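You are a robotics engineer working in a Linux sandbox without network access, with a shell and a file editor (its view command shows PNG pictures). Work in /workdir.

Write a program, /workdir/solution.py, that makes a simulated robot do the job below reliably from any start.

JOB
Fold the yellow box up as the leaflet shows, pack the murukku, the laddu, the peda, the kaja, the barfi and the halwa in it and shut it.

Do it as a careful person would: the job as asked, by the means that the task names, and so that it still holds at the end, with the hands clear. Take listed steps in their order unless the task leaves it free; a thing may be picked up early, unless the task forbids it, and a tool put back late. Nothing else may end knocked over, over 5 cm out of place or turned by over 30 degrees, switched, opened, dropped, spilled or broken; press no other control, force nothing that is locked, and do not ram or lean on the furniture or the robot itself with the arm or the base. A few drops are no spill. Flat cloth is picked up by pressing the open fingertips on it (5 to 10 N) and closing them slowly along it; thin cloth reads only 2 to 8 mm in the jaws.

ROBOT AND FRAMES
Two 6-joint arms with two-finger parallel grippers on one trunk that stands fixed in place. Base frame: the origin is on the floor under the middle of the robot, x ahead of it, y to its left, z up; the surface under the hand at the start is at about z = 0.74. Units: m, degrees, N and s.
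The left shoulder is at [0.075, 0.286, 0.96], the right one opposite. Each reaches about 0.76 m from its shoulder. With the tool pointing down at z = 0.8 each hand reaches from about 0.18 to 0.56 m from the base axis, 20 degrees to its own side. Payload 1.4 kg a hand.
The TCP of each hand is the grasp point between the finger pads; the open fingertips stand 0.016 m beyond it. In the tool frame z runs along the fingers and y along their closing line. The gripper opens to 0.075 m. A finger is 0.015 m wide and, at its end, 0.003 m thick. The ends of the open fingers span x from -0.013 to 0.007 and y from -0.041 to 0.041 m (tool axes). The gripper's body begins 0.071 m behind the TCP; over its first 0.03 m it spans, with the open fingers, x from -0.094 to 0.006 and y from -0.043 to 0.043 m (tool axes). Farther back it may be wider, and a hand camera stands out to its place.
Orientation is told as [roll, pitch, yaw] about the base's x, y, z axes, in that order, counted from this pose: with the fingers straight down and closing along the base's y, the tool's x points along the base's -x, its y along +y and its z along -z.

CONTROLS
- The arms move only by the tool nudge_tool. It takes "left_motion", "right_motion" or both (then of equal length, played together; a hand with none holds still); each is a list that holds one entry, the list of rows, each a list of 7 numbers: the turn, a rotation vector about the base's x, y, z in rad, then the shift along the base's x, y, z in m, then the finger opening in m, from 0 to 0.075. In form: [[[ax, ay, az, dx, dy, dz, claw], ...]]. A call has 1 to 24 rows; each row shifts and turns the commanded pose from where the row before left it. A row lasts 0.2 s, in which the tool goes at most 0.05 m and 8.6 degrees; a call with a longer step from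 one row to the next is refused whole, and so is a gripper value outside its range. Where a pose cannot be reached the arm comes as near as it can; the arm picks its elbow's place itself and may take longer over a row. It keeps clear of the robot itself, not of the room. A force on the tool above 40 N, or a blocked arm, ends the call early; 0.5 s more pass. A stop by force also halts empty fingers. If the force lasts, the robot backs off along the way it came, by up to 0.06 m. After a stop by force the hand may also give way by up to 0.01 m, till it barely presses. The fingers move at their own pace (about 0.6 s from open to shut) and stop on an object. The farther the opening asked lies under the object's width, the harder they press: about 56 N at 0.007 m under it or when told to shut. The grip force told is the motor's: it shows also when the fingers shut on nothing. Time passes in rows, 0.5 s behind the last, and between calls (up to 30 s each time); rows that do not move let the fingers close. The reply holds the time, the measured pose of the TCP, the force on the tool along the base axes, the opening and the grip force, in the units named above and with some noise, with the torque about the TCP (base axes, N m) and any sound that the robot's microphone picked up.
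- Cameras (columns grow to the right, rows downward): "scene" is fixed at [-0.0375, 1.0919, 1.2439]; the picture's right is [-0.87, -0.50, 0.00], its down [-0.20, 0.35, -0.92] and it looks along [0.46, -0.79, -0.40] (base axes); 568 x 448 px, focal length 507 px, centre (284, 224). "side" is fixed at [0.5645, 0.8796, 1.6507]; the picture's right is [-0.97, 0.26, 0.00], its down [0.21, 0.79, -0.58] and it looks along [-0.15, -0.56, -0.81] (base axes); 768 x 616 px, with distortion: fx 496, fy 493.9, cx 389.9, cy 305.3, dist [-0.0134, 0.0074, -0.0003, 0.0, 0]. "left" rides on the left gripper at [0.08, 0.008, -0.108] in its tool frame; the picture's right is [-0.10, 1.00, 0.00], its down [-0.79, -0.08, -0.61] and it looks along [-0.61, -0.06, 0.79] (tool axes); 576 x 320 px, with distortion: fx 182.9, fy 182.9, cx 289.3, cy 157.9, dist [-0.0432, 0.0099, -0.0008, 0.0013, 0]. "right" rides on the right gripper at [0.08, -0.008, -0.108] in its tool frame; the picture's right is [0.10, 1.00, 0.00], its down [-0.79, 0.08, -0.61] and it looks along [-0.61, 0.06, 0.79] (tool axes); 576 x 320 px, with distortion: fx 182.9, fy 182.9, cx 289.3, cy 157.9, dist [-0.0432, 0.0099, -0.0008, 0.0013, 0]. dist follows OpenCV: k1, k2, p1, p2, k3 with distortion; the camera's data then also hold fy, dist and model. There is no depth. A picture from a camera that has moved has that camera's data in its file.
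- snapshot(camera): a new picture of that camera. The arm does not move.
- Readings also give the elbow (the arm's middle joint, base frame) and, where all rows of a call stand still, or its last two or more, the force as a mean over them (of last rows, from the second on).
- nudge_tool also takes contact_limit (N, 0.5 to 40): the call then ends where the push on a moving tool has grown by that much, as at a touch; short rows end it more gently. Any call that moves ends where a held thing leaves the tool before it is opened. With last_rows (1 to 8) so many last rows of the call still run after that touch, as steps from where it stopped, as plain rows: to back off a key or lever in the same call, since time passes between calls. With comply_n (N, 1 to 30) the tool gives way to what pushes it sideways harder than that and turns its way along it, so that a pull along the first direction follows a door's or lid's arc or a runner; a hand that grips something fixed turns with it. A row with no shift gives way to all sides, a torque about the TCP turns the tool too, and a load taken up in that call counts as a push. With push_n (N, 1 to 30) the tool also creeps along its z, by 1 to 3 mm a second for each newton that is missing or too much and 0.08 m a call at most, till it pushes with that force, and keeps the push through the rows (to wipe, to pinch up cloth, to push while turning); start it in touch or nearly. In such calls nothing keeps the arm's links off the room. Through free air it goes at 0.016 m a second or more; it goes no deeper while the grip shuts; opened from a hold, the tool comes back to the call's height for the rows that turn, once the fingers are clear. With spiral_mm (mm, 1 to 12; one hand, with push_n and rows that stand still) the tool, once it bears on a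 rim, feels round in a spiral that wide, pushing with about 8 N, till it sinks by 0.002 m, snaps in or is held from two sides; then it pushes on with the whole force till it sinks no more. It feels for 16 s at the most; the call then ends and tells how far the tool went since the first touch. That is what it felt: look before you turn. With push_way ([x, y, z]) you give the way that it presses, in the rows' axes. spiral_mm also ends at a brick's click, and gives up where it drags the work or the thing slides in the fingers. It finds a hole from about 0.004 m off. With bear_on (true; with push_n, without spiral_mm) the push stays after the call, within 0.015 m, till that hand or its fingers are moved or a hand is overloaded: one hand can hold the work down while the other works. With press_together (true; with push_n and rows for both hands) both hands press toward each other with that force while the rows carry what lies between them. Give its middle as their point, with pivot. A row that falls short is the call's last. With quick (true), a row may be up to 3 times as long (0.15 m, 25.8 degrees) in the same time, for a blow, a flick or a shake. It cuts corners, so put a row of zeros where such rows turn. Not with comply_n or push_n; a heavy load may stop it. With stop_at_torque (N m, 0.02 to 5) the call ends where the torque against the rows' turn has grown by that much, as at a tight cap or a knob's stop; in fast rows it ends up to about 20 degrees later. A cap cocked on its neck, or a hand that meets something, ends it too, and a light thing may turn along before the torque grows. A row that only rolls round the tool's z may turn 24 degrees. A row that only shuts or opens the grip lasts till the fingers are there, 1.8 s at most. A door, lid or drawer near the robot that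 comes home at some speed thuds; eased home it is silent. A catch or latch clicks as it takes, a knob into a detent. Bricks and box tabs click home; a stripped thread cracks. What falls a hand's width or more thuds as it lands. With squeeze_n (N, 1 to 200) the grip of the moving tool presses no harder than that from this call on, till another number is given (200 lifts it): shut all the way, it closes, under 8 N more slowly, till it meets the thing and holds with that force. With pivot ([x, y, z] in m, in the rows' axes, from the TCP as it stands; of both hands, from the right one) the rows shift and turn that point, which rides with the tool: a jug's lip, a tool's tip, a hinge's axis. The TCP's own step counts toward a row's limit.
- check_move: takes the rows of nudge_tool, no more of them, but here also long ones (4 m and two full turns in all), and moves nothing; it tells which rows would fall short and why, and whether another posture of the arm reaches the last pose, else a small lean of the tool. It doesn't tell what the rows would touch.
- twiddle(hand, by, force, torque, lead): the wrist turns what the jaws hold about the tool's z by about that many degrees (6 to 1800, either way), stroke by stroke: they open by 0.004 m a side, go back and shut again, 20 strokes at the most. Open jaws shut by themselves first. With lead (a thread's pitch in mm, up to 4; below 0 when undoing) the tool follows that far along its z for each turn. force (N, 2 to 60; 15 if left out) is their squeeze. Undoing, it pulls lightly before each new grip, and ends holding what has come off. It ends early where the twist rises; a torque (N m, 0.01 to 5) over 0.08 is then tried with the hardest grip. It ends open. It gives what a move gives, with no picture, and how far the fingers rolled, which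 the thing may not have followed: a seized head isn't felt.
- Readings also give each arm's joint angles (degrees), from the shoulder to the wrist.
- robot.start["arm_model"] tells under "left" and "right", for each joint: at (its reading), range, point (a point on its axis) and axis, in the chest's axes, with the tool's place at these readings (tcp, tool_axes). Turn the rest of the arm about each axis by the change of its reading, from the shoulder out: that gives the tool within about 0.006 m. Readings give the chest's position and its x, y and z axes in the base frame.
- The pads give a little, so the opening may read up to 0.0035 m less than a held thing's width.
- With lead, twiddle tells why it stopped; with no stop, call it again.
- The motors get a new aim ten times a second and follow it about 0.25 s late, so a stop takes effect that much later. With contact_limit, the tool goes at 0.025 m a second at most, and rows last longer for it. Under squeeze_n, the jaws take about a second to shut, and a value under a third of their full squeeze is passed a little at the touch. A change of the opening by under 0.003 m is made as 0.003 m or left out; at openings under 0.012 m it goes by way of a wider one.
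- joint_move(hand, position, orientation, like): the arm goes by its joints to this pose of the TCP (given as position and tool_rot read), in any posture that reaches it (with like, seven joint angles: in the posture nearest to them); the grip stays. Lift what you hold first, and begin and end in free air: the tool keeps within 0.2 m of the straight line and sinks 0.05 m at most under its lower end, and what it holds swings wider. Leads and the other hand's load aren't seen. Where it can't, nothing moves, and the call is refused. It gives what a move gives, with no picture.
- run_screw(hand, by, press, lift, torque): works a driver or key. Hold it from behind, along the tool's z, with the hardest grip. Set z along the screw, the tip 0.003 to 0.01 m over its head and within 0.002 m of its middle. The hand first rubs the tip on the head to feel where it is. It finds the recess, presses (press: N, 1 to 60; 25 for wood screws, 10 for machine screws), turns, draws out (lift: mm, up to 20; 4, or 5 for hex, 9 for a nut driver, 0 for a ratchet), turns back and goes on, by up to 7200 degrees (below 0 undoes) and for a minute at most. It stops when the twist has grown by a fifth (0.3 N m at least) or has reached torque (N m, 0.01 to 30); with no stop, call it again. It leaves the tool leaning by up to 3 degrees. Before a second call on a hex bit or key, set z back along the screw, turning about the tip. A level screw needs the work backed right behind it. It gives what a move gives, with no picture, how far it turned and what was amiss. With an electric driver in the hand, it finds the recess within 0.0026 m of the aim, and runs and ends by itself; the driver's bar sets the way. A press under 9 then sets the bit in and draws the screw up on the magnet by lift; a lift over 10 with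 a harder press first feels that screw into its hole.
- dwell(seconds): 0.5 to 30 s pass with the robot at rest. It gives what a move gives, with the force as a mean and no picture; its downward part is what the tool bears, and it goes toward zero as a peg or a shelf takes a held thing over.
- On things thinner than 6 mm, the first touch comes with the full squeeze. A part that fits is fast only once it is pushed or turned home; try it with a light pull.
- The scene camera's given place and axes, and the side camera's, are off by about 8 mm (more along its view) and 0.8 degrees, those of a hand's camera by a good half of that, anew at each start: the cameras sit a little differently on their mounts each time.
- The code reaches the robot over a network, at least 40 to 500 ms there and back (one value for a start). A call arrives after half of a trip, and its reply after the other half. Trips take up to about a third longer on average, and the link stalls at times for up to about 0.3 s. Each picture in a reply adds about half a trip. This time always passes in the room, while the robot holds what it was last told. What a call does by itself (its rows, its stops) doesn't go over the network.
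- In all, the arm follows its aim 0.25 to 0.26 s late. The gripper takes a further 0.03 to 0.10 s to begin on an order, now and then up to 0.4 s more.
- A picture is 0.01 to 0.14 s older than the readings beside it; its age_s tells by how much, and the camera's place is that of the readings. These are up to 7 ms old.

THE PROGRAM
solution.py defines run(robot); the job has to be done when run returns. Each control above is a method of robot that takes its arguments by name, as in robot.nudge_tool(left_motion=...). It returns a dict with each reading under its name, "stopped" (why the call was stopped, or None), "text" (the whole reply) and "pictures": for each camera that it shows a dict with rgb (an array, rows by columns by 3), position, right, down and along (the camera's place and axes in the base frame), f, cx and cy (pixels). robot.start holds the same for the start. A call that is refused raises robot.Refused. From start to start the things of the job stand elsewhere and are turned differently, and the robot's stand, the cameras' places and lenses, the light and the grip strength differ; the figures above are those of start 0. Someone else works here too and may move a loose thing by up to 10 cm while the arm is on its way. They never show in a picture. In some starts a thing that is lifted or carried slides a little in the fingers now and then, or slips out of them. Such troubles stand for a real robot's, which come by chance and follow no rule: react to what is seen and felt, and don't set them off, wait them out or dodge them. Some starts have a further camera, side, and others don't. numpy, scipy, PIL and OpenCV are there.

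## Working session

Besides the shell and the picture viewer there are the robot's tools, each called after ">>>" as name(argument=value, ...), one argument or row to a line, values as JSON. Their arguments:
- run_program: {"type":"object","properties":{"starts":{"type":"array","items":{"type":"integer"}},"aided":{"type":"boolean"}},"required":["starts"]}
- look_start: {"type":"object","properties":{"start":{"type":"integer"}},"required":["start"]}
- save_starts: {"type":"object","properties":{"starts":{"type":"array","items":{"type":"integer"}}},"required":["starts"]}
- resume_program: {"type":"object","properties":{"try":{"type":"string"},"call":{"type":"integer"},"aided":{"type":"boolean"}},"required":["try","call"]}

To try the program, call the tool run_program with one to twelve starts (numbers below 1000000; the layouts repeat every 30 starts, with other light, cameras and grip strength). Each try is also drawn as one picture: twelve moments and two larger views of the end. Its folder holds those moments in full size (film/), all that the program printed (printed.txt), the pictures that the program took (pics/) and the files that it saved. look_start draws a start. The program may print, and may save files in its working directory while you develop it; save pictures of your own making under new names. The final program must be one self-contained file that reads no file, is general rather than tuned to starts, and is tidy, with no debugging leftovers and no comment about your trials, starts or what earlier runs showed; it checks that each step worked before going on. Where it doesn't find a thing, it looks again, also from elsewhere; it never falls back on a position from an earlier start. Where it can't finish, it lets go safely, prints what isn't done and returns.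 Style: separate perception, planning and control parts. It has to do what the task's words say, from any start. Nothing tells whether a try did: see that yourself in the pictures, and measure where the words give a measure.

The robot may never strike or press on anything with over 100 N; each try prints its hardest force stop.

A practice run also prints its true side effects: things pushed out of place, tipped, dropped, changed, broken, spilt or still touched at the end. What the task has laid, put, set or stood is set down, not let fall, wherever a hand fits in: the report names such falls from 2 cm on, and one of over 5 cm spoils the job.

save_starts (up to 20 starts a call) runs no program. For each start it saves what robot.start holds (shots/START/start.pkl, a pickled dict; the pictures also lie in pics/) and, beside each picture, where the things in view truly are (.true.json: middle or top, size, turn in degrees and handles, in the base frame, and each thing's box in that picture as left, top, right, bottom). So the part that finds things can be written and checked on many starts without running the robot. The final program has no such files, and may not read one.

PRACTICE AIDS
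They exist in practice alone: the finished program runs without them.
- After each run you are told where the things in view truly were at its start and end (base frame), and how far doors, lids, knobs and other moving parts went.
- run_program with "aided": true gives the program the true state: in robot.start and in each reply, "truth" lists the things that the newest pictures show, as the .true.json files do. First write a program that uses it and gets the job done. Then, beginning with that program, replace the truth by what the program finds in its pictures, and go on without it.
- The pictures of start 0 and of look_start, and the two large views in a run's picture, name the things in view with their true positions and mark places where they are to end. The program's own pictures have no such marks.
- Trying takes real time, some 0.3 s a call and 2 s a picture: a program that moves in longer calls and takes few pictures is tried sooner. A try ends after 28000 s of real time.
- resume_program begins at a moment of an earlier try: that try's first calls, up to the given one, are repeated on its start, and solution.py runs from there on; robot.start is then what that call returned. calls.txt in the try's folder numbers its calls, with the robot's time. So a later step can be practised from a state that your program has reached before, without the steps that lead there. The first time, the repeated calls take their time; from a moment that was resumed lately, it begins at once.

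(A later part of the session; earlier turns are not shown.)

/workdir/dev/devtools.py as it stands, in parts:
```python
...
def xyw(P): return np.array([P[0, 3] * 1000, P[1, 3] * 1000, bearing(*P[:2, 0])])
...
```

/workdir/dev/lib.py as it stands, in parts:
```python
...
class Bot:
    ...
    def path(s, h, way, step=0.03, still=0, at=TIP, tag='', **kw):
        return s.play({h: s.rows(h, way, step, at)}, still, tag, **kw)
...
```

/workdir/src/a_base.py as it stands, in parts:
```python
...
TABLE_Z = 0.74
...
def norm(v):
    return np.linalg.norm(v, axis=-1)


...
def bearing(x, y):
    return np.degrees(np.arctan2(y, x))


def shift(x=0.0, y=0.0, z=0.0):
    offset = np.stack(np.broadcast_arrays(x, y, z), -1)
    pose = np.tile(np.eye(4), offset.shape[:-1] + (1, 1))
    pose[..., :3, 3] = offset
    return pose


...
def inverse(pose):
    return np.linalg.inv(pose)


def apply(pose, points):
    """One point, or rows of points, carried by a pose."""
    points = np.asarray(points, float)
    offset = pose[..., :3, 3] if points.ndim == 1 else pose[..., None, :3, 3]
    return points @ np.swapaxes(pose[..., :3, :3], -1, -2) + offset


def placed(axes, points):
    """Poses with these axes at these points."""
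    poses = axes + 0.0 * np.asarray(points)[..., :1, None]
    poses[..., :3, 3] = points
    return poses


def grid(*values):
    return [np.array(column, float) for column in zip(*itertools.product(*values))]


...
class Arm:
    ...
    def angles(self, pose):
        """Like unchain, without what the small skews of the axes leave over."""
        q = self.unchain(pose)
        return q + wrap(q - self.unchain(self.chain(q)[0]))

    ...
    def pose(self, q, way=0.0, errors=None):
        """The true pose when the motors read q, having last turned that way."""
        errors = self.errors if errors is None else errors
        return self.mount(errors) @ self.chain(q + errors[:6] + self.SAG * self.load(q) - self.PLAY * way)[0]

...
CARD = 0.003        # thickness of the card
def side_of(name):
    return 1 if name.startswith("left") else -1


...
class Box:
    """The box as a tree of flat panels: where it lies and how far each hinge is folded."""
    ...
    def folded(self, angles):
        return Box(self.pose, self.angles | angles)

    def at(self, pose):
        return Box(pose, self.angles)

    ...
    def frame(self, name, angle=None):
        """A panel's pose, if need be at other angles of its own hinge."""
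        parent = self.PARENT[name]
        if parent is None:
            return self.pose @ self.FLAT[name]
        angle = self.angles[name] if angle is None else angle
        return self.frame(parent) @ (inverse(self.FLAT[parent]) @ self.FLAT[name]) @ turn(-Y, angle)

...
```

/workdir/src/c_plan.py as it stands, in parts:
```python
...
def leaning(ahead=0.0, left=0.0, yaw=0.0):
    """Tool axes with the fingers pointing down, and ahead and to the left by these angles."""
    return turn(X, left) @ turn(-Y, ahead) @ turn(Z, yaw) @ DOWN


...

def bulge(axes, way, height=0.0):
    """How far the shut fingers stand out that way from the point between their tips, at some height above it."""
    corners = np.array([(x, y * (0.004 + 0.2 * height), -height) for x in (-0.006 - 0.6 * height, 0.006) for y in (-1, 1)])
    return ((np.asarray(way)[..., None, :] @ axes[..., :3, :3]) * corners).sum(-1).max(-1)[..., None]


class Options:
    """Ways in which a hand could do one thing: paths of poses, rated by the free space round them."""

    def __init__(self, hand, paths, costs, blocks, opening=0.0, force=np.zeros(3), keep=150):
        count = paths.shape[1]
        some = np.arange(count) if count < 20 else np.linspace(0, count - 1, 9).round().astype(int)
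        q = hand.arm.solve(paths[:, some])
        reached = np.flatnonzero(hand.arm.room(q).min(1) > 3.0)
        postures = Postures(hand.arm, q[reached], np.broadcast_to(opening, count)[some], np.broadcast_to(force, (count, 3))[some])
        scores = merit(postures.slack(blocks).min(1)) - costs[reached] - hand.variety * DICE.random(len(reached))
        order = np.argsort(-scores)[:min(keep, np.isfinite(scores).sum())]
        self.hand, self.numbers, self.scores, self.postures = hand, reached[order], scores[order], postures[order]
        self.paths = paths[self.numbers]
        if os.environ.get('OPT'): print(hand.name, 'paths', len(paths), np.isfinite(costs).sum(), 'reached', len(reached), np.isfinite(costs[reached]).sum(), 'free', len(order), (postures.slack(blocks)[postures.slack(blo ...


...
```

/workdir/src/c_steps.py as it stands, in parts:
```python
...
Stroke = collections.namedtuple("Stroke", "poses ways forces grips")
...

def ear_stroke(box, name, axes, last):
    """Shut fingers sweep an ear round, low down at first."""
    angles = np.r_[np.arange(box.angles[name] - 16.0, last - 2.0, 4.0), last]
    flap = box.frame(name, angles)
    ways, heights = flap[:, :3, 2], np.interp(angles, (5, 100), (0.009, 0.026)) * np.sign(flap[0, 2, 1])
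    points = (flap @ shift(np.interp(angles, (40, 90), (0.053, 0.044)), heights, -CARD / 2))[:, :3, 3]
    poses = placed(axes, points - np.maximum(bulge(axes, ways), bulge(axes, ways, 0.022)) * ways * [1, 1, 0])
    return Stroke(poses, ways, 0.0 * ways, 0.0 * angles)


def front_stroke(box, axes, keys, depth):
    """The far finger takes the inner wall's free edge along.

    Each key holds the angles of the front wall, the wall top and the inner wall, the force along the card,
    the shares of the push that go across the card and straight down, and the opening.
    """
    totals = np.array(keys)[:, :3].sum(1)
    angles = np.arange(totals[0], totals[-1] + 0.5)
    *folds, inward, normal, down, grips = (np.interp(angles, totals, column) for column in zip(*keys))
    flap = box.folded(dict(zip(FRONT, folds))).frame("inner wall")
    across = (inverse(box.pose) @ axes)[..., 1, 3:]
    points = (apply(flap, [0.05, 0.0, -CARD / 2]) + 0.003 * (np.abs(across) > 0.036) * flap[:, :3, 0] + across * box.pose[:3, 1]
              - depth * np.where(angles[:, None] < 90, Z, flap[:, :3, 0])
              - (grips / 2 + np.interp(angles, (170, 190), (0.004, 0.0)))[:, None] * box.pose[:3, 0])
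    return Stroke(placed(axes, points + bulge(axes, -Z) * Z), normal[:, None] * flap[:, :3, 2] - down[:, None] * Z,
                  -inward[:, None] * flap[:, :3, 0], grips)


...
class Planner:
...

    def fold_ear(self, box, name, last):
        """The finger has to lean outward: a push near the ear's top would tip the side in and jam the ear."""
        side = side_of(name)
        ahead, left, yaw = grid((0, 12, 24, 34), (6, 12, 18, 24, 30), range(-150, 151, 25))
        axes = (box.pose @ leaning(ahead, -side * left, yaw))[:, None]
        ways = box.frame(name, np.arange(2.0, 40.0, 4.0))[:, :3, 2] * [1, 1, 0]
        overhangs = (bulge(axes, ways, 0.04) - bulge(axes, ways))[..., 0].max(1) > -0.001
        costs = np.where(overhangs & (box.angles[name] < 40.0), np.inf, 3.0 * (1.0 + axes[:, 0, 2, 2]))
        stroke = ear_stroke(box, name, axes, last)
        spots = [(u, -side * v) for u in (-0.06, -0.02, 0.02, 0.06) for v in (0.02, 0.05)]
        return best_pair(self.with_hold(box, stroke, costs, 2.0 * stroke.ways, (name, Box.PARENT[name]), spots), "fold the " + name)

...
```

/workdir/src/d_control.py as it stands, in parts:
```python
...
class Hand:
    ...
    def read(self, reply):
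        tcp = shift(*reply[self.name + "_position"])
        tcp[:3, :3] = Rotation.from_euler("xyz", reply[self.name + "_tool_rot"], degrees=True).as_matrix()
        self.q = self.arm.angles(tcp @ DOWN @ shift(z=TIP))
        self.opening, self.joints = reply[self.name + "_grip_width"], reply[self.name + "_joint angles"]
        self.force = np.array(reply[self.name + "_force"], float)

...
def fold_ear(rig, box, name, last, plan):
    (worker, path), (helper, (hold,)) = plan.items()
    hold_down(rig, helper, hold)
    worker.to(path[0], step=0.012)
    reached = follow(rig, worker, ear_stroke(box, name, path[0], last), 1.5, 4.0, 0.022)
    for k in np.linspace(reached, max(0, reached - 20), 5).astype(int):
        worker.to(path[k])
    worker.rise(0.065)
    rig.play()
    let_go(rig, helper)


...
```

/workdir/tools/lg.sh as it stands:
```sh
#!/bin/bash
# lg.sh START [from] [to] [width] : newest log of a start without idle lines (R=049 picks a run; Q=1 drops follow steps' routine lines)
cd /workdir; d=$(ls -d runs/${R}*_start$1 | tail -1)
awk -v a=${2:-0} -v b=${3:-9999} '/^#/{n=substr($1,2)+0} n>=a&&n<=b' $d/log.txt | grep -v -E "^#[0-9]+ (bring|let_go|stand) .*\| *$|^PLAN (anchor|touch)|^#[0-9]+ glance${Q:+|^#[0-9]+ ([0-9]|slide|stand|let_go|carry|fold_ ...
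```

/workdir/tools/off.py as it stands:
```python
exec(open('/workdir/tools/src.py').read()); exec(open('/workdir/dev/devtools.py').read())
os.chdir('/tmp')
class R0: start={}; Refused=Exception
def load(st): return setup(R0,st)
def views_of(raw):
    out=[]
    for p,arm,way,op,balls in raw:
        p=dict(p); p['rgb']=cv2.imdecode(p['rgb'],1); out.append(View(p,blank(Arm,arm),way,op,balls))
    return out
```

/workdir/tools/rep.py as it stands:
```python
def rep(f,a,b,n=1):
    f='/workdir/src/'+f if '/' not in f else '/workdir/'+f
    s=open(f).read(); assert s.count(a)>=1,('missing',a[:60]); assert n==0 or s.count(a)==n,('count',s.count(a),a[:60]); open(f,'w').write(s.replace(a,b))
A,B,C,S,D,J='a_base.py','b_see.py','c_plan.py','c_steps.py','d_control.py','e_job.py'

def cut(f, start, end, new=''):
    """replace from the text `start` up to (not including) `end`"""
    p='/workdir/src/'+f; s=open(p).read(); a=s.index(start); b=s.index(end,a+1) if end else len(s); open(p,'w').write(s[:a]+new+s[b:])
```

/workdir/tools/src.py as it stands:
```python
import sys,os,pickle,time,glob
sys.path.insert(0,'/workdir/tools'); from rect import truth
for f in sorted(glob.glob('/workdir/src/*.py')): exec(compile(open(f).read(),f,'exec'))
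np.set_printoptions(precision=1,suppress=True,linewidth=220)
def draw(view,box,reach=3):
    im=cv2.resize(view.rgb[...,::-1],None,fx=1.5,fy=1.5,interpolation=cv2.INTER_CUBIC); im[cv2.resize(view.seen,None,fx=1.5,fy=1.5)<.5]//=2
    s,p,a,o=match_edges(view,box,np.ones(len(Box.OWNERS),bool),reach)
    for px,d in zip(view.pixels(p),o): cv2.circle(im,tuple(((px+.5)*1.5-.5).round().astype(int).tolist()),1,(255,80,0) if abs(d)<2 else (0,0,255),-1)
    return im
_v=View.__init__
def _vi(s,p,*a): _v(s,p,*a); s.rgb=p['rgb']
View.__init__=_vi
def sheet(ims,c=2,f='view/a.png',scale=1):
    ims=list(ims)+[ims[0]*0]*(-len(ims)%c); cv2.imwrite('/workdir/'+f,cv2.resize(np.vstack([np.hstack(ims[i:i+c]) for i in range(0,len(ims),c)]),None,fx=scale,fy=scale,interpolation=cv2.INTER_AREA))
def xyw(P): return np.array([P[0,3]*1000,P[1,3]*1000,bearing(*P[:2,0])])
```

```bash
cd /workdir && for s in 0 1 2; do echo "== $s"; awk '/DONE raise the left/{p=1} /DONE fold the left back/{p=0} p' runs/065_start$s/log.txt | grep -E "PLAN|LOOK" | grep -v touch | cut -c1-100; done;  R=065 tools/lg.sh 2 195 335 150 | grep -v "PLAN\|bring\|glance" | cut -c1-100
```

```text
== 0
PLAN fold the right front ear r82:0.62 l199:1.00 gap 76
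PLAN slide the box l3:0.98 r4:0.96 gap 37
#164 LOOK 344/363 417,125,-1 e 0,0,0 
PLAN fold the right front ear r82:0.57 l196:1.00 gap 32
#187 LOOK 407/435 418,126,-1 e 0,1,0 rs=90(-1) rfe=102(+2)
PLAN fold the left front ear l74:0.92 r251:0.98 gap 27
#208 LOOK 331/388 418,125,-1 e 1,0,0 ls=80(-1) lfe=86(-1)
PLAN fold the right back ear r82:0.76 l199:1.00 gap 25
PLAN slide the box l4:0.98 r1:0.96 gap 36
#220 LOOK 379/404 374,128,0 e 1,0,0 
PLAN fold the right back ear r82:0.85 l199:1.00 gap 25
#246 LOOK 392/425 373,128,0 e 1,1,-1 rs=73(-1) rbe=97(-0)
PLAN fold the left back ear l20:0.93 r187:0.98 gap 27
#266 LOOK 373/405 373,127,0 e 0,0,-1 ls=76(-1) lbe=85(-1)
== 1
PLAN fold the right front ear r82:0.44 l195:1.00 gap 36
PLAN slide the box l8:0.96 r5:0.87 gap 46
#258 LOOK 354/370 413,229,-1 e 0,0,1 
PLAN fold the right front ear r64:0.44 l193:1.00 gap 54
#279 LOOK 383/412 413,229,-1 e 0,1,1 rs=82(-0) rfe=91(+1)
PLAN fold the left front ear l74:0.92 r304:0.91 gap 25
#300 LOOK 385/423 415,228,-1 e 1,-1,1 ls=84(-2) lfe=83(+1)
PLAN fold the right back ear r122:-0.34 l192:1.00 gap 39
PLAN slide the box l0:1.00 r0:0.87 gap 35
#311 LOOK 358/400 377,229,0 e 0,-1,0 
PLAN fold the right back ear r187:-0.60 l192:1.00 gap 30
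#333 LOOK 346/393 377,229,0 e -1,0,0 rs=87(-0) rbe=84(-3)
PLAN fold the left back ear l20:0.93 r249:0.98 gap 35
#354 LOOK 349/409 379,228,0 e 1,-1,0 ls=78(-2) lbe=87(+2)
== 2
PLAN fold the right front ear r30:0.75 l196:1.00 gap 39
PLAN slide the box l0:1.00 r1:0.95 gap 24
#204 LOOK 364/376 414,185,-1 e -1,1,0 
PLAN fold the right front ear r30:0.68 l195:1.00 gap 49
#225 LOOK 397/422 420,190,2 e 0,2,0 rs=90(-1) rfe=16(-0)
PLAN fold the right front ear r30:0.84 l193:1.00 gap 44
#245 LOOK 358/383 436,210,15 e 0,1,0 rs=85(-1) rfe=24(-1)
PLAN fold the right front ear r30:0.75 l193:1.00 gap 48
PLAN slide the box l0:1.00 r12:0.76 gap 27
#260 LOOK 364/378 424,190,11 e 0,0,0 
PLAN fold the right front ear r82:0.87 l193:1.00 gap 25
#281 LOOK 380/412 424,190,11 e 0,1,0 rs=89(-1) rfe=101(+0)
PLAN fold the left front ear l23:0.93 r645:0.95 gap 51
PLAN slide the box l0:1.00 r3:0.87 gap 38
#296 LOOK 380/400 423,188,10 e 0,0,0 
PLAN fold the left front ear l34:0.85 r579:0.96 gap 26
#317 LOOK 382/435 437,182,3 e 0,0,0 ls=88(-2) lfe=23(-1)
PLAN fold the left front ear l74:0.92 r643:0.95 gap 34
#335 LOOK 393/431 437,182,3 e 1,0,0 ls=79(-1) lfe=90(-0)
PLAN fold the right back ear r82:0.87 l199:1.00 gap 26
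PLAN slide the box l0:1.00 r1:0.87 gap 32
#347 LOOK 397/419 379,181,2 e 0,0,1 
PLAN fold the right back ear r109:0.63 l198:1.00 gap 37
#371 LOOK 381/405 379,181,2 e -1,0,1 rs=84(-1) rbe=91(+0)
PLAN fold the left back ear l20:0.93 r251:0.98 gap 52
#391 LOOK 372/415 379,180,2 e 0,-1,1 ls=76(-1) lbe=86(+1)
#198 slide l 59,51,3 e 0,4,0 F -5,-2,6 r 60,-49,5 e -6,-3,0 F -5,-2,7 | 404,184,-1 
#199 slide l 59,51,3 e 3,3,0 F -4,0,5 r 60,-49,5 e -1,-3,-1 F -4,-3,4 | 406,183,-1 
#200 slide l 59,51,73 e 2,1,-1 F 0,0,0 r 60,-49,75 e 0,-2,2 F 1,1,-1 | 407,183,-1 
#204 LOOK 364/376 414,185,-1 e -1,1,0 
#210 hold_down l -20,50,3 e 0,2,1 F 2,0,16
#211 6/53 t1.5 r -127,-128,9 e -1,4,6 F 2,1,-1 | rfe=-24 
#212 13/53 t1.0 r -136,-104,10 e 2,3,6 F -2,-2,1 | rfe=1 
#213 20/53 t0.5 r -133,-77,16 e 3,0,4 F 0,-2,0 | rfe=26 
#214 27/53 t0.5 r -118,-61,22 e -1,-2,1 F -2,-2,0 | rfe=46 
#215 37/53 t0.8 r -99,-51,29 e -19,-9,-5 F -5,-3,1 | rs=93 
#216 37/53 t3.7 r -99,-51,29 e -11,-13,-6 F -6,-3,1 | 409,185,0 rfe=48 
#217 40/53 t4.0 r -91,-48,30 e -12,-17,-5 F -7,-4,2 | 412,186,1 rfe=49 rs=92 
#218 42/53 t4.0 r -85,-47,30 e -17,-20,-5 F -7,-3,2 | 413,187,2 
#219 42/53 t4.0 r -85,-47,30 e -16,-20,-5 F -7,-3,2 | 413,188,2 
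#220 fold_ear r -136,-104,75 e -1,0,2 F -1,0,-2 | rfe=16 
#221 let_go l -20,50,63 e 2,0,-1 F 0,0,-1 | 413,187,2 rs=91 
#225 LOOK 397/422 420,190,2 e 0,2,0 rs=90(-1) rfe=16(-0)
#231 hold_down l -60,50,3 e -1,1,1 F 1,-1,18
#232 6/40 t1.5 r -134,-82,14 e 6,5,6 F -1,-2,0 | rfe=27 
#233 15/40 t0.4 r -116,-59,21 e 1,-2,2 F -2,-3,0 | rfe=48 rs=92 
#234 25/40 t0.4 r -98,-49,28 e -19,-14,-6 F -6,-4,2 | lbe=-28 rs=93 
#235 25/40 t3.6 r -98,-49,28 e -4,-16,-4 F -5,-2,0 | 419,193,6 rfe=52 rs=92 
#236 30/40 t4.0 r -83,-46,28 e -5,-19,-5 F -5,-3,2 | 424,199,10 rfe=55 
#237 34/40 t4.0 r -69,-48,28 e -9,-18,-5 F -6,-3,2 | 427,204,12 rfe=57 
#238 39/40 t4.0 r -54,-54,28 e -12,-20,-7 F -6,-2,1 | 429,207,14 rfe=58 
#239 40/40 t4.0 r -51,-56,28 e -12,-20,-7 F -5,-1,1
#240 fold_ear r -108,-55,89 e 2,0,1 F 1,0,0 | rfe=25 rs=87 
#245 LOOK 358/383 436,210,15 e 0,1,0 rs=85(-1) rfe=24(-1)
#251 slide l 10,23,3 e -1,0,0 F -1,3,5 r -54,-64,7 e 7,-2,-2 F 4,2,6 | 417,188,10 
#252 slide l 10,23,3 e -2,-1,0 F -2,4,5 r -54,-64,7 e 6,-3,-1 F 5,1,5
#253 slide l 10,23,3 e -3,-1,0 F -2,3,6 r -54,-64,7 e 6,-3,-1 F 4,0,6
#254 slide l 10,23,3 e -3,-1,0 F -3,4,6 r -54,-64,7 e 6,-2,-1 F 6,0,7
#255 slide l 10,23,3 e -4,-1,0 F -4,2,6 r -54,-64,7 e 5,-2,0 F 5,-2,8
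#256 slide l 10,23,73 e 1,-2,0 F -1,-1,-1 r -54,-64,77 e 3,-2,1 F 0,-1,0
#260 LOOK 364/378 424,190,11 e 0,0,0 
#266 hold_down l -60,50,3 e 0,2,0 F 1,-1,18
#267 6/38 t1.5 r -132,-76,17 e 8,5,6 F -2,-1,1 | rfe=37 
#268 17/38 t0.0 r -106,-56,26 e -5,-4,-2 F -4,-3,2 | rfe=56 
#269 24/38 t0.9 r -90,-51,30 e -11,-3,-4 F -4,-2,0 | rfe=85 rs=90 
#270 28/38 t2.5 r -78,-50,30 e 0,-5,0 F -5,-2,2 | lfe=-28 rfe=131 
#271 35/38 t2.5 r -57,-57,29 e -4,-3,4 F -5,-2,3 | rfe=161 rs=93 
#272 38/38 t2.9 r -50,-61,29 e -7,-3,6 F -6,-1,2 | rfe=170 
#273 38/38 t3.7 r -50,-61,29 e -7,-4,6 F -6,0,6 | rfe=172 rs=92 
#274 38/38 t4.0 r -50,-61,29 e -7,-4,6 F -5,1,6
#275 38/38 t4.0 r -50,-61,29 e -7,-5,6 F -6,1,7
#276 fold_ear r -106,-56,91 e 1,-1,1 F -1,1,-0 | rfe=101 rs=90 
#281 LOOK 380/412 424,190,11 e 0,1,0 rs=89(-1) rfe=101(+0)
#281 DONE fold the right front ear t=525 real=540 cpu=44
#287 slide l 25,44,3 e -3,2,0 F -3,4,6 r 6,-54,7 e 10,0,-1 F 4,2,5 | 416,186,10 
#288 slide l 25,44,3 e -4,2,0 F -3,3,6 r 6,-54,7 e 10,-1,-1 F 6,0,7
#289 slide l 25,44,3 e 0,-1,0 F -4,2,4 r 6,-54,7 e 9,0,0 F 6,-1,8
#290 slide l 25,44,3 e 0,-2,0 F -4,3,6 r 6,-54,7 e 9,0,1 F 5,-1,9
#291 slide l 25,44,3 e 0,-2,0 F -5,2,3 r 6,-54,7 e 9,1,2 F 6,-2,10
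#292 slide l 24,44,73 e 1,-2,0 F 0,0,-1 r 6,-54,77 e 3,-2,1 F 0,0,-1
#296 LOOK 380/400 423,188,10 e 0,0,0 
#302 hold_down r -20,-50,5 e -2,0,0 F -2,-2,15
#303 6/51 t1.5 l -129,124,10 e -4,-5,1 F 2,1,-1 | lfe=-13 
#304 14/51 t0.5 l -137,95,12 e -3,-3,1 F 1,0,0 | lfe=9 
#305 21/51 t0.0 l -128,69,17 e -4,-1,-1 F -1,0,-1 | lfe=33 ls=89 
#306 30/51 t0.0 l -110,56,24 e -11,1,-2 F -3,1,0 | lfe=46 ls=90 
#307 36/51 t1.3 l -98,50,28 e -20,6,-3 F -7,2,1 | 418,185,9 lfe=48 ls=93 rbe=-33 
#308 37/51 t4.0 l -96,49,29 e -10,8,-2 F -7,2,2 | 425,182,6 lfe=52 ls=92 
#309 41/51 t4.0 l -84,46,28 e -13,12,-2 F -7,4,2 | 429,179,4 lfe=54 
#310 43/51 t4.0 l -77,47,28 e -18,13,-2 F -7,2,4 | 430,179,3 
#311 43/51 t4.0 l -77,47,28 e -18,13,-2 F -7,1,3
#312 fold_ear l -136,91,78 e 1,0,-1 F 0,0,-2 | lfe=24 ls=90 
#313 let_go r -20,-50,65 e -1,1,0 F 0,1,-2 | 429,180,3 
#317 LOOK 382/435 437,182,3 e 0,0,0 ls=88(-2) lfe=23(-1)
#323 hold_down r -20,-50,5 e -2,-1,0 F 0,0,15
#324 6/38 t1.5 l -133,76,16 e -1,-3,0 F -1,0,-1 | lfe=31 ls=89 
#325 13/38 t1.0 l -114,58,21 e 3,0,1 F -1,1,0 | lfe=58 ls=86 
#326 23/38 t0.5 l -88,52,29 e -6,2,-2 F -4,0,2 | lfe=79 ls=83 
#327 30/38 t1.3 l -71,51,29 e -5,3,-2 F -4,0,0 | lfe=127 ls=85 
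#328 36/38 t2.0 l -55,57,28 e -4,3,0 F -3,-1,2 | lfe=160 
#329 38/38 t2.4 l -49,62,28 e -1,5,0 F -3,-1,3 | lfe=167 ls=80 
#330 fold_ear l -98,53,90 e 0,0,0 F 0,0,-1 | lfe=90 
#335 LOOK 393/431 437,182,3 e 1,0,0 ls=79(-1) lfe=90(-0)
#335 DONE fold the left front ear t=632 real=649 cpu=50
```

```bash
cd /workdir && cat > /tmp/s.py <<'E'
exec(open('/workdir/tools/off.py').read())
box=Box(shift(0.4,0.1,TABLE_Z),{'left side':90,'right side':90}|{n:-33 for n in Box.PANELS if 'ear' in n})
ahead, left, yaw = grid((0, 12, 24, 34), (6, 12, 18, 24, 30), range(-150, 151, 25))
for name,ks in (('right front ear',(30,82,64,69,68,81)),('left front ear',(34,74,23)),('right back ear',(82,109,187,122)),('left back ear',(20,))):
    side=side_of(name)
    for k in ks:
        axes=box.pose@leaning(ahead[k],-side*left[k],yaw[k])
        st=ear_stroke(box,name,axes,160.); angles=np.r_[np.arange(-49.,158,4),160]
        h=(TABLE_Z+.052-st.poses[:,2,3])/-st.poses[:,2,2]
        corners=np.array([[(x, y * (0.004 + 0.2 * hh), -hh) for x in (-0.006 - 0.7 * hh, 0.006) for y in (-1, 1)] for hh in h])
        P=apply(inverse(box.frame(name,angles))@st.poses,corners)
        lead=bearing(P[...,0],P[...,2]+CARD/2); rad=norm(P[...,::2])*1000
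        j=lead.argmax(1); i=np.arange(len(j))
        print(name,k,ahead[k],left[k],yaw[k],'minrad',rad.min().round())
        print('   ',' '.join(f'{angles[a]:.0f}:{lead[a,j[a]]:+.0f}@{rad[a,j[a]]:.0f}' for a in range(12,len(j),4)))
E
python3 /tmp/s.py
```

```text
right front ear 30 0.0 18.0 -50.0 minrad 13.0
    -1:-10@48 15:-7@48 31:-4@49 47:-1@49 63:+11@15 79:+14@19 95:+10@26 111:+8@34 127:+8@42 143:+10@32 160:+8@42
right front ear 82 12.0 12.0 -50.0 minrad 18.0
    -1:-4@56 15:-4@57 31:-4@58 47:-4@57 63:+3@20 79:+8@22 95:+8@27 111:+7@33 127:+7@39 143:+10@29 160:+8@37
right front ear 64 0.0 30.0 150.0 minrad 21.0
    -1:-1@80 15:-6@80 31:-10@78 47:-11@35 63:-4@33 79:+1@33 95:+2@35 111:+2@39 127:+4@25 143:+6@30 160:+6@36
right front ear 69 12.0 6.0 -50.0 minrad 20.0
    -1:+0@56 15:+0@58 31:-0@60 47:-1@59 63:+4@23 79:+7@26 95:+6@30 111:+6@36 127:+6@42 143:+8@30 160:+7@38
right front ear 68 12.0 6.0 -75.0 minrad 19.0
    -1:-3@52 15:-3@53 31:-2@54 47:-2@54 63:-1@53 79:+1@19 95:+4@21 111:+6@26 127:+6@31 143:+6@38 160:+6@45
right front ear 81 12.0 12.0 -75.0 minrad 15.0
    -1:-8@52 15:-7@52 31:-6@52 47:-5@52 63:-3@50 79:-0@15 95:+6@18 111:+7@23 127:+8@29 143:+8@36 160:+7@44
left front ear 34 0.0 18.0 50.0 minrad 13.0
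    -1:-10@48 15:-7@48 31:-4@49 47:-1@49 63:+11@15 79:+14@19 95:+10@26 111:+8@34 127:+8@42 143:+10@32 160:+8@42
left front ear 74 12.0 6.0 75.0 minrad 19.0
    -1:-3@52 15:-3@53 31:-2@54 47:-2@54 63:-1@53 79:+1@19 95:+4@21 111:+6@26 127:+6@31 143:+6@38 160:+6@45
left front ear 23 0.0 12.0 100.0 minrad 14.0
    -1:-6@65 15:-9@64 31:-6@41 47:-1@41 63:+1@41 79:+1@42 95:+1@44 111:+5@18 127:+7@23 143:+7@30 160:+7@39
right back ear 82 12.0 12.0 -50.0 minrad 18.0
    -1:-4@50 15:-3@51 31:-2@52 47:+1@32 63:+3@33 79:+4@36 95:+3@39 111:+2@44 127:+2@19 143:+7@24 160:+7@31
right back ear 109 12.0 24.0 -25.0 minrad 16.0
    -1:-14@45 15:-12@44 31:-8@44 47:-4@44 63:+0@24 79:+4@25 95:+4@29 111:+4@35 127:+4@41 143:+4@47 160:+11@22
right back ear 187 24.0 30.0 -25.0 minrad 13.0
    -1:-28@37 15:-20@34 31:-8@33 47:+1@34 63:+9@17 79:+13@21 95:+11@28 111:+10@35 127:+9@43 143:+16@17 160:+18@26
right back ear 122 12.0 30.0 -25.0 minrad 13.0
    -1:-21@47 15:-19@44 31:-14@42 47:-8@41 63:-3@39 79:+5@22 95:+6@26 111:+6@32 127:+6@38 143:+6@45 160:+16@21
left back ear 20 0.0 12.0 25.0 minrad 17.0
    -1:-1@53 15:-2@54 31:-3@55 47:-3@55 63:-3@53 79:+0@32 95:+1@34 111:+1@37 127:+1@41 143:+1@45 160:+4@20
```

```bash
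cd /workdir && python3 - <<'E'
exec(open('/workdir/tools/rep.py').read())
cut(S,'def ear_stroke(','def front_stroke(','''def ear_angles(box, name, last):
    return np.r_[np.arange(box.angles[name] - 16.0, last - 2.0, 4.0), last]


def ear_stroke(box, name, axes, angles):
    """Shut fingers sweep an ear round, low down at first."""
    flap = box.frame(name, angles)
    ways, heights = flap[:, :3, 2], np.interp(angles, (5, 100), (0.009, 0.026)) * np.sign(flap[0, 2, 1])
    points = (flap @ shift(np.interp(angles, (40, 90), (0.053, 0.044)), heights, -CARD / 2))[:, :3, 3]
    poses = placed(axes, points - np.maximum(bulge(axes, ways), bulge(axes, ways, 0.022)) * ways * [1, 1, 0])
    return Stroke(poses, ways, 0.0 * ways, 0.0 * angles)


def jam_risk(box, name, poses, angles):
    """An ear jams if the fingers bear on its top edge early on, which tips the side in, or close to its hinge."""
    heights = (poses[..., 2, 3] - TABLE_Z - 0.052) / poses[..., 2, 2]
    corners = apply(inverse(box.frame(name, angles)) @ poses, finger_corners(heights))
    lead, angles = bearing(corners[..., 0], corners[..., 2] + CARD / 2), angles[:, None]
    risks = np.clip(0.5 + lead / 8.0, 0.0, 1.0) * np.maximum(3.4 - norm(corners[..., ::2]) / 0.01, 0.0) * np.interp(angles, (100, 140), (1.0, 0.2))
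    return (risks + 3.0 * (lead > -1.0) * (np.abs(angles - 20.0) < 20.0)).max((-2, -1))


''')
cut(S,'    def fold_ear(self, box, name, last):','        spots = [(u, -side * v) for u in (-0.06, -0.02, 0.02, 0.06) for v in (0.02, 0.05)]','''    def fold_ear(self, box, name, last):
        """The fingers lean outward and turn along with the ear by some share of its angle."""
        side, angles = side_of(name), ear_angles(box, name, last)
        ahead, left, yaw, share = (column[:, None] for column in grid((0, 12, 24, 34), range(6, 31, 6), range(-150, 151, 25), (0.0, 0.3, 0.6)))
        axes = box.pose @ leaning(ahead, -side * left, yaw - share * box.frame(name)[2, 1] * np.clip(angles - 60.0, -60.0, 60.0))
        stroke = ear_stroke(box, name, axes, angles)
        costs = 3.0 * (1.0 + axes[:, 0, 2, 2]) + jam_risk(box, name, stroke.poses, angles)
''')
cut(C,'def bulge(','class Options','''def finger_corners(height):
    """The corners of the shut fingers at some height above the point between their tips."""
    x, y = grid((-1.0, 1.0), (-1.0, 1.0))
    height = np.asarray(height)[..., None] + 0.0 * x
    return np.stack([0.006 * x - 0.65 * height * (x < 0.0), y * (0.004 + 0.2 * height), -height], -1)


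def bulge(axes, way, height=0.0):
    """How far the shut fingers stand out that way from the point between their tips, at some height above it."""
    return ((np.asarray(way)[..., None, :] @ axes[..., :3, :3]) * finger_corners(height)).sum(-1).max(-1)[..., None]


''')
rep(D,'ear_stroke(box, name, path[0], last)','ear_stroke(box, name, path, ear_angles(box, name, last))')
E
cat > /tmp/s.py <<'E'
exec(open('/workdir/tools/off.py').read())
ahead, left, yaw, share = grid((0, 12, 24, 34), range(6, 31, 6), range(-150, 151, 25), (0.0, 0.3, 0.6))
for st in ('065_start8/state152.pkl','065_start0/state164.pkl','065_start1/state258.pkl','065_start2/state260.pkl'):
    job,rig=load(st); box=job.box; print(st,xyw(box.pose))
    for name in ("right front ear", "left front ear", "right back ear", "left back ear"):
        if name=='right back ear': box=box.at(shift(-.045)@box.pose)
        L=[]; note=lambda *a: L.append(a); t=time.time()
        plan=job.planner.fold_ear(box,name,160.); (w,path),_=plan.items(); k=int(L[0][1][1:].split(':')[0])
        print('  ',L[0],ahead[k],left[k],yaw[k],share[k],'risk %.2f'%jam_risk(box,name,path,ear_angles(box,name,160.)),'%.1fs'%(time.time()-t))
        box=box.folded({name:90})
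E
python3 /tmp/s.py
```

```text
065_start8/state152.pkl [417.2  52.8  -3.8]
   ('fold the right front ear', 'r190:-0.36', 'l195:1.00', 'gap 41') 0.0 30.0 125.0 0.3 risk 0.64 2.4s
   ('fold the left front ear', 'l222:0.09', 'r203:0.98', 'gap 39') 12.0 6.0 75.0 0.0 risk 0.83 0.8s
   ('fold the right back ear', 'r17:0.89', 'l141:0.98', 'gap 33') 0.0 6.0 -25.0 0.6 risk 0.10 2.2s
   ('fold the left back ear', 'l94:0.78', 'r251:0.98', 'gap 30') 0.0 18.0 -25.0 0.3 risk 0.07 0.8s
065_start0/state164.pkl [417.2 124.7  -1.4]
   ('fold the right front ear', 'r152:0.08', 'l197:1.00', 'gap 29') 0.0 24.0 125.0 0.6 risk 0.31 2.5s
   ('fold the left front ear', 'l222:0.02', 'r251:0.98', 'gap 27') 12.0 6.0 75.0 0.0 risk 0.90 0.6s
   ('fold the right back ear', 'r288:0.21', 'l195:1.00', 'gap 42') 12.0 18.0 -25.0 0.0 risk 0.50 2.4s
   ('fold the left back ear', 'l26:0.98', 'r698:0.89', 'gap 33') 0.0 6.0 50.0 0.6 risk 0.00 0.8s
065_start1/state258.pkl [413.3 228.5  -0.6]
   ('fold the right front ear', 'r154:0.28', 'l195:1.00', 'gap 33') 0.0 24.0 150.0 0.3 risk 0.06 2.2s
   ('fold the left front ear', 'l558:-0.17', 'r304:0.91', 'gap 60') 24.0 30.0 -50.0 0.0 risk 0.40 0.7s
   ('fold the right back ear', 'r324:-0.68', 'l193:1.00', 'gap 28') 12.0 24.0 -50.0 0.0 risk 0.67 1.8s
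   ('fold the left back ear', 'l26:0.98', 'r698:0.89', 'gap 33') 0.0 6.0 50.0 0.6 risk 0.00 0.8s
065_start2/state260.pkl [423.8 189.8  10.6]
   ('fold the right front ear', 'r386:0.15', 'l193:1.00', 'gap 41') 12.0 30.0 125.0 0.6 risk 0.26 2.5s
   ('fold the left front ear', 'l222:-0.00', 'r643:0.95', 'gap 34') 12.0 6.0 75.0 0.0 risk 0.80 0.6s
   ('fold the right back ear', 'r321:-1.28', 'l197:1.00', 'gap 29') 12.0 24.0 -75.0 0.0 risk 1.34 2.1s
   ('fold the left back ear', 'l26:0.98', 'r643:0.95', 'gap 29') 0.0 6.0 50.0 0.6 risk 0.00 0.8s
```

```bash
cd /workdir && R=065 tools/lg.sh 1 33 243 150 | grep -v "bring\|glance\|slide" | sed -E 's/raise_side/rs/; s/ (l|r) -?[0-9]+,-?2[0-9],[0-9] e [-0-9,]+ F [-0-9,]+//' | cut -c1-80
```

```text
#46 LOOK 279/287 353,243,9 e 0,0,1 
PLAN raise the right side r3:0.22 l55:0.96 gap 25
#52 rs r -50,-152,0 e -2,2,1 F -1,-14,-1 | 358,240,8 
#53 rs r -50,-152,2 e -3,3,0 F 4,-8,0 | 358,239,8 rs=3 
#54 rs r -50,-152,2 e -4,4,-1 F 1,-9,1 | 358,240,8 rs=0 
#55 rs r -50,-152,2 e -5,4,-1 F 2,-9,0
#56 12/32 t5.0 r -50,-151,10 e -1,98,64 F 0,-1,1 | 359,236,8 
#57 rs r -50,-168,74 e 4,7,4 F 1,0,-1 | 359,235,8 
#62 LOOK 275/280 354,239,9 e -1,1,1 rs=0(+0) rfe=0(+0) rbe=-1
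PLAN raise the right side r3:0.30 l203:0.93 gap 25
#74 LOOK 285/296 362,239,4 e -1,0,0 
PLAN raise the right side r5:0.19 l55:0.96 gap 26
#80 rs r -15,-152,0 e -1,2,1 F 3,-12,0
#81 rs r -15,-152,2 e -3,2,0 F 3,-8,0 | 366,235,3 rs=3 
#82 rs r -15,-152,2 e -3,3,-1 F 2,-8,0
#83 rs r -15,-152,2 e -3,3,-1 F 3,-7,1
#84 12/32 t5.0 r -15,-151,10 e -1,5,4 F 1,-11,-4 | rs=17 
#85 29/32 t4.4 r -15,-146,24 e 0,3,-4 F 1,-9,-4 | rs=24 
#86 32/32 t4.6 r -15,-145,27 e 0,2,-5 F 2,-6,-3 | rs=26 
#87 rs r -15,-168,27 e 4,7,-1 F 1,2,0 | rs=8 
#88 rs r -15,-151,3 e -11,3,0 F 0,-15,1 | 366,236,3 rs=9 
#89 12/48 t5.0 r -15,-149,13 e -10,3,-3 F 0,-9,-2 | rs=16 
#90 22/48 t5.2 r -15,-145,22 e -10,2,-4 F 0,-8,-2 | rs=24 
#91 31/48 t5.6 r -15,-140,28 e -9,0,-5 F -3,-10,-2 | rs=30 
#92 39/48 t6.1 r -15,-135,33 e -9,1,-2 F -3,-8,-1 | rs=41 
#93 48/48 t6.3 r -15,-129,38 e -9,5,2 F -3,-9,1 | rs=58 
#94 rs r -15,-167,41 e 1,3,-1 F 2,2,-1 | rs=26 
#95 rs r -15,-147,12 e 0,3,2 F -2,-11,4
#96 16/97 t5.0 r -15,-139,24 e 1,5,4 F 0,-6,0 | rs=44 
#97 39/97 t4.2 r -15,-122,36 e 2,-2,0 F -1,-8,0 | rs=58 
#98 53/97 t4.4 r -15,-110,40 e 1,-4,1 F -2,-8,2 | rs=71 
#99 66/97 t4.9 r -15,-100,41 e 2,4,4 F -2,-7,1 | rs=93 
#100 94/97 t4.4 r -15,-83,36 e 2,-5,1 F -2,-8,2 | rs=104 
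#101 97/97 t5.0 r -15,-81,35 e 1,-8,-1 F -1,-7,2
#102 97/97 t6.0 r -15,-81,35 e 0,-7,-2 F 0,-6,2 | rs=109 
#103 97/97 t6.7 r -15,-81,35 e 1,-3,-3 F -2,-8,2 | rs=117 
#104 rs r -15,-163,40 e -1,2,0 F 2,3,0 | rs=63 
#105 rs r -15,-122,42 e 0,1,0 F 0,-2,2
#106 16/83 t5.0 r -15,-108,46 e 0,0,0 F -2,-4,1 | rs=78 
#107 34/83 t5.0 r -15,-94,46 e 0,3,1 F -2,-6,1 | rs=98 
#108 57/83 t4.6 r -15,-78,40 e 0,4,2 F -1,-7,3 | rs=121 
#109 79/83 t4.3 r -15,-66,29 e 0,0,6 F -3,-7,4 | rbe=-1 rfe=-1 rs=135 
#110 83/83 t4.9 r -15,-64,27 e 0,-2,8 F -2,-5,5 | rbe=-2 rfe=-2 rs=136 
#111 83/83 t5.9 r -15,-64,27 e 0,-3,7 F -1,-5,6 | rbe=-4 rfe=-4 rs=137 
#112 83/83 t6.8 r -15,-64,27 e 0,-3,6 F 0,-3,7 | rbe=-7 rfe=-7 rs=138 
#113 83/83 t7.0 r -15,-64,27 e 0,-3,6 F 0,-5,6 | rbe=-8 rfe=-8 rs=139 
#114 83/83 t7.0 r -15,-64,27 e 0,-2,5 F 2,-3,7 | rbe=-10 rfe=-10 
#115 143 crease 7.0 r -15,-64,27 e 0,-2,4 F -2,-7,6 | rs=140 
#116 142 crease 8.2 r -15,-64,27 e 0,-2,5 F 0,-4,8 | rbe=-12 rfe=-12 
#117 143 crease 9.4 r -15,-64,27 e 0,-2,4 F 0,-5,8 | rbe=-14 rfe=-14 rs=141 
#118 143 crease 10.6 r -15,-64,27 e 0,-1,3 F 0,-6,9 | rbe=-17 rfe=-17 rs=143 
#119 145 crease 11.8 r -15,-64,27 e -1,0,3 F -1,-8,11 | rbe=-21 rfe=-21 rs=144 
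#120 146 crease 13.0 r -15,-64,27 e -1,0,2 F 0,-6,10 | rbe=-26 rfe=-26 rs=146 
#121 147 crease 14.2 r -15,-64,27 e 0,1,1 F 1,-6,12 | rbe=-28 rfe=-28 rs=147 
#122 148 crease 15.4 r -15,-64,27 e -1,1,0 F 1,-6,14 | rbe=-35 rfe=-35 rs=149 
#123 150 crease 16.6 r -15,-64,27 e -1,4,-3 F 2,-7,12 | rbe=-58 rfe=-58 rs=156 
#124 155 crease 17.8 r -15,-64,27 e -1,5,-6 F 1,-9,12 | rbe=-74 rfe=-74 rs=160 
PLAN bent 160 for 156
#125 rs r -15,-138,46 e -2,2,0 F 0,3,-1 | rbe=-36 rfe=-36 rs=92 
#130 LOOK 334/355 361,241,4 e 0,1,0 rs=91(-1) rfe=-36(-1) rbe=-35(+0)
#130 DONE raise the right side t=223 real=211 cpu=18
PLAN raise the left side l0:0.79 r237:0.93 gap 32
#136 rs l -15,152,0 e -1,-2,0 F 0,15,7
#137 rs l -15,152,2 e -1,-3,0 F 1,10,2 | ls=3 
#138 rs l -15,152,2 e 0,-2,0 F 0,11,2 | ls=4 
#139 rs l -15,152,2 e 0,-2,0 F -1,10,2
#140 12/32 t5.0 l -15,151,10 e 7,-16,2 F 1,9,-3 | 368,221,1 ls=13 rs=91 
#141 31/32 t4.2 l -15,145,26 e -14,-40,-2 F 0,0,-2 | 364,227,0 ls=0 rfe=-35 
#142 rs l -15,168,26 e -7,-4,1 F -2,-1,0
#143 rs l -15,152,1 e 0,-11,0 F 0,13,6 | 364,226,0 
#144 12/39 t5.0 l -15,150,12 e -11,-58,4 F 0,1,-1 | 364,225,-1 
#145 rs l -15,168,16 e -5,-4,1 F 0,0,-1
#146 let_go l -15,168,56 e 2,-1,1 F 0,-1,-1 r -40,-25,65 e -4,6,3 F 1,0,-1 | 364
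#150 LOOK 339/356 361,227,0 e 1,0,1 ls=0(-0) lfe=0(+0) lbe=-1(-1)
PLAN raise the left side l0:1.00 r90:0.94 gap 26
#155 stand l -15,159,0 e 0,0,0 F 1,0,8 | rs=89 
#156 rs l -15,152,0 e 0,-1,0 F 0,15,6 | rs=90 
#157 rs l -15,152,2 e 0,-2,0 F 1,11,4 | ls=4 
#158 rs l -15,152,2 e 1,-2,0 F -2,11,3 | 364,223,-1 
#159 rs l -15,152,2 e 1,-2,0 F -1,11,3
#160 12/32 t5.0 l -15,151,10 e 6,-14,0 F 1,10,-3 | 366,211,-2 ls=12 
#161 28/32 t4.5 l -15,147,24 e 6,-15,-2 F 2,7,-4 | 366,210,-2 ls=24 
#162 rs l -15,168,24 e -5,-3,1 F -2,-1,1 | ls=6 
#163 rs l -15,151,1 e 6,-11,0 F 1,12,8 | 366,213,-2 
#164 12/51 t5.0 l -15,148,11 e 7,-11,-3 F 1,7,-2 | ls=14 
#165 26/51 t4.8 l -15,142,22 e 7,-7,-6 F 0,6,-3 | ls=24 
#166 37/51 t4.9 l -15,135,29 e 6,-4,-5 F 0,5,-4 | ls=33 
#167 48/51 t5.0 l -15,128,35 e 6,-2,-4 F 2,6,-2 | ls=43 
#168 rs l -15,167,35 e 3,0,2 F -1,0,0 | ls=18 rs=89 
#169 rs l -15,146,10 e -1,-8,0 F 0,9,4 | ls=16 
#170 16/96 t5.0 l -15,138,22 e 0,-4,-4 F 1,5,-1 | ls=25 
#171 32/96 t5.0 l -15,127,31 e -1,0,0 F 1,8,0 | ls=42 
#172 48/96 t5.0 l -15,114,37 e -1,8,0 F 2,8,1 | ls=50 
#173 56/96 t5.9 l -15,107,38 e -1,8,4 F 1,8,4 | ls=62 
#174 65/96 t6.9 l -15,100,38 e -1,-8,8 F 0,4,4 | ls=88 
#175 96/96 t6.1 l -15,81,33 e -1,0,1 F 0,5,4 | ls=102 
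#176 rs l -15,162,38 e 0,3,2 F -2,0,1 | ls=51 
#177 rs l -15,122,40 e -1,0,-3 F 0,3,3 | ls=50 
#178 16/83 t5.0 l -15,108,44 e -1,2,1 F 2,4,3 | ls=66 
#179 31/83 t5.2 l -15,96,44 e -1,-1,4 F 1,3,2 | ls=84 
#180 51/83 t5.1 l -15,82,40 e -1,-4,1 F 0,4,2 | ls=106 
#181 74/83 t4.8 l -15,68,30 e -1,6,1 F 0,4,4 | ls=116 
#182 83/83 t5.3 l -15,64,24 e -1,7,1 F 0,4,6 | ls=124 
#183 83/83 t6.0 l -15,64,24 e -1,7,0 F 0,3,4 | ls=128 
#184 83/83 t6.5 l -15,64,24 e -1,7,-1 F 1,4,4 | ls=130 
#185 83/83 t7.0 l -15,64,24 e -1,6,-1 F 1,4,4 | ls=133 
#186 147 crease 7.0 l -15,64,24 e -1,5,-2 F 1,5,3
#187 148 crease 8.2 l -15,64,24 e -1,5,-2 F 2,5,4 | ls=134 
#188 149 crease 9.4 l -15,64,24 e -1,5,-2 F 0,5,6 | lbe=-1 lfe=-1 ls=135 
#189 149 crease 10.6 l -15,64,24 e -1,4,-3 F 2,6,6 | lbe=-3 lfe=-3 ls=136 
#190 150 crease 11.8 l -15,64,24 e -1,4,-3 F 2,6,6 | lbe=-4 lfe=-4 ls=137 
#191 151 crease 13.0 l -15,64,24 e -1,4,-3 F -1,6,7 | lbe=-6 lfe=-6 ls=138 
#192 151 crease 14.2 l -15,64,24 e -1,3,-4 F 0,7,8 | lbe=-8 lfe=-8 
#193 152 crease 15.4 l -15,64,24 e -1,3,-4 F 0,7,8 | lbe=-10 lfe=-10 ls=140 
#194 153 crease 16.6 l -15,64,24 e -1,3,-4 F 1,8,9 | lbe=-12 lfe=-12 
#195 153 crease 17.8 l -15,64,24 e -1,2,-4 F 0,10,10 | lbe=-13 lfe=-13 ls=141 
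#196 154 crease 19.0 l -15,64,24 e -1,2,-5 F 1,10,10 | lbe=-16 lfe=-16 ls=142 
#197 154 crease 20.2 l -15,64,24 e -1,2,-5 F 1,9,12 | lbe=-17 lfe=-17 ls=143 
#198 155 crease 21.4 l -15,64,24 e -1,2,-6 F 1,9,11 | lbe=-19 lfe=-19 
#199 156 crease 22.6 l -15,64,24 e -2,1,-6 F 0,10,12 | lbe=-22 lfe=-22 ls=145 
PLAN bent 156 for 156
#200 rs l -15,138,44 e 1,2,2 F -2,0,0 | lbe=-7 lfe=-7 ls=85 
#206 LOOK 334/383 362,216,-1 e 0,-1,1 ls=83(-2) lfe=-7(+0) lbe=-6(+1)
PLAN raise the left side l0:1.00 r90:0.96 gap 25
#211 stand l -15,159,0 e 0,-1,0 F 1,1,9 | rs=87 
#212 rs l -15,110,43 e 1,-2,-2 F 0,1,0
#213 17/69 t5.0 l -15,96,44 e 1,-3,-3 F 3,2,-1 | ls=100 
#214 40/69 t4.6 l -15,80,39 e 1,-2,-1 F 0,2,1 | ls=121 
#215 62/69 t4.3 l -15,67,28 e 0,-1,2 F 0,3,5 | lbe=-9 lfe=-9 ls=138 
#216 69/69 t4.5 l -15,64,24 e 0,1,4 F 0,2,6 | lbe=-16 lfe=-16 ls=142 
#217 69/69 t5.0 l -15,64,24 e 0,1,4 F -1,3,7 | lbe=-17 lfe=-17 
#218 69/69 t5.5 l -15,64,24 e 0,1,4 F 2,3,7
#219 69/69 t6.0 l -15,64,24 e 0,1,4 F 1,3,9 | lbe=-19 lfe=-19 ls=143 
#220 69/69 t6.4 l -15,64,24 e 0,1,3 F 1,4,8 | lbe=-20 lfe=-20 
#221 69/69 t6.9 l -15,64,24 e 0,1,3 F 0,3,7
#222 69/69 t7.0 l -15,64,24 e 0,1,3 F 0,3,7
#223 145 crease 7.0 l -15,64,24 e 0,1,3 F 1,4,8
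#224 145 crease 8.2 l -15,64,24 e 0,1,3 F 1,4,8 | lbe=-21 lfe=-21 ls=144 
#225 146 crease 9.4 l -15,64,24 e 0,0,2 F 0,4,9 | lbe=-23 lfe=-23 ls=145 
#226 147 crease 10.6 l -15,64,24 e 0,0,2 F 0,5,10 | lbe=-25 lfe=-25 
#227 148 crease 11.8 l -15,64,24 e 0,0,1 F 0,5,10 | lbe=-27 lfe=-27 ls=146 
#228 148 crease 13.0 l -15,64,24 e 0,-1,1 F 0,6,11 | lbe=-28 lfe=-28 ls=147 
#229 149 crease 14.2 l -15,64,24 e 0,-1,1 F 1,7,11 | lbe=-30 lfe=-30 
#230 150 crease 15.4 l -15,64,24 e 0,-2,0 F 0,8,12 | lbe=-36 lfe=-36 ls=149 
#231 151 crease 16.6 l -15,64,24 e 0,-3,-3 F 0,7,9 | lbe=-53 lfe=-53 ls=154 
#232 155 crease 17.8 l -15,64,24 e 0,-5,-6 F 1,9,8 | lbe=-69 lfe=-69 ls=158 
#233 160 crease 19.0 l -15,64,24 e 0,-5,-7 F 0,9,9 | lbe=-72 lfe=-72 ls=159 
#234 161 crease 20.2 l -15,64,24 e 0,-6,-7 F 0,9,10 | lbe=-73 lfe=-73 
#235 161 crease 21.4 l -15,64,24 e 0,-6,-7 F 1,10,10 | 366,212,-2 lbe=-74 lfe=-7
#236 161 crease 22.6 l -15,64,24 e 0,-6,-7 F 1,10,10 | lbe=-75 lfe=-75 
#237 162 crease 23.8 l -15,64,24 e 0,-5,-8 F 2,11,12 | lbe=-76 lfe=-76 
PLAN bent 162 for 166
#238 rs l -15,126,44 e 2,-1,2 F -3,-1,0 | lbe=-42 lfe=-42 ls=95 
#239 let_go l -15,126,84 e 2,0,1 F 1,0,-1 r -40,-25,65 e 2,2,2 F 1,1,0 | 366,213
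#243 LOOK 366/404 362,217,-1 e 1,0,0 ls=93(-2) lfe=-43(-1) lbe=-39(+3)
#243 DONE raise the left side t=421 real=417 cpu=26
PLAN fold the right front ear r82:0.44 l195:1.00 gap 36
```

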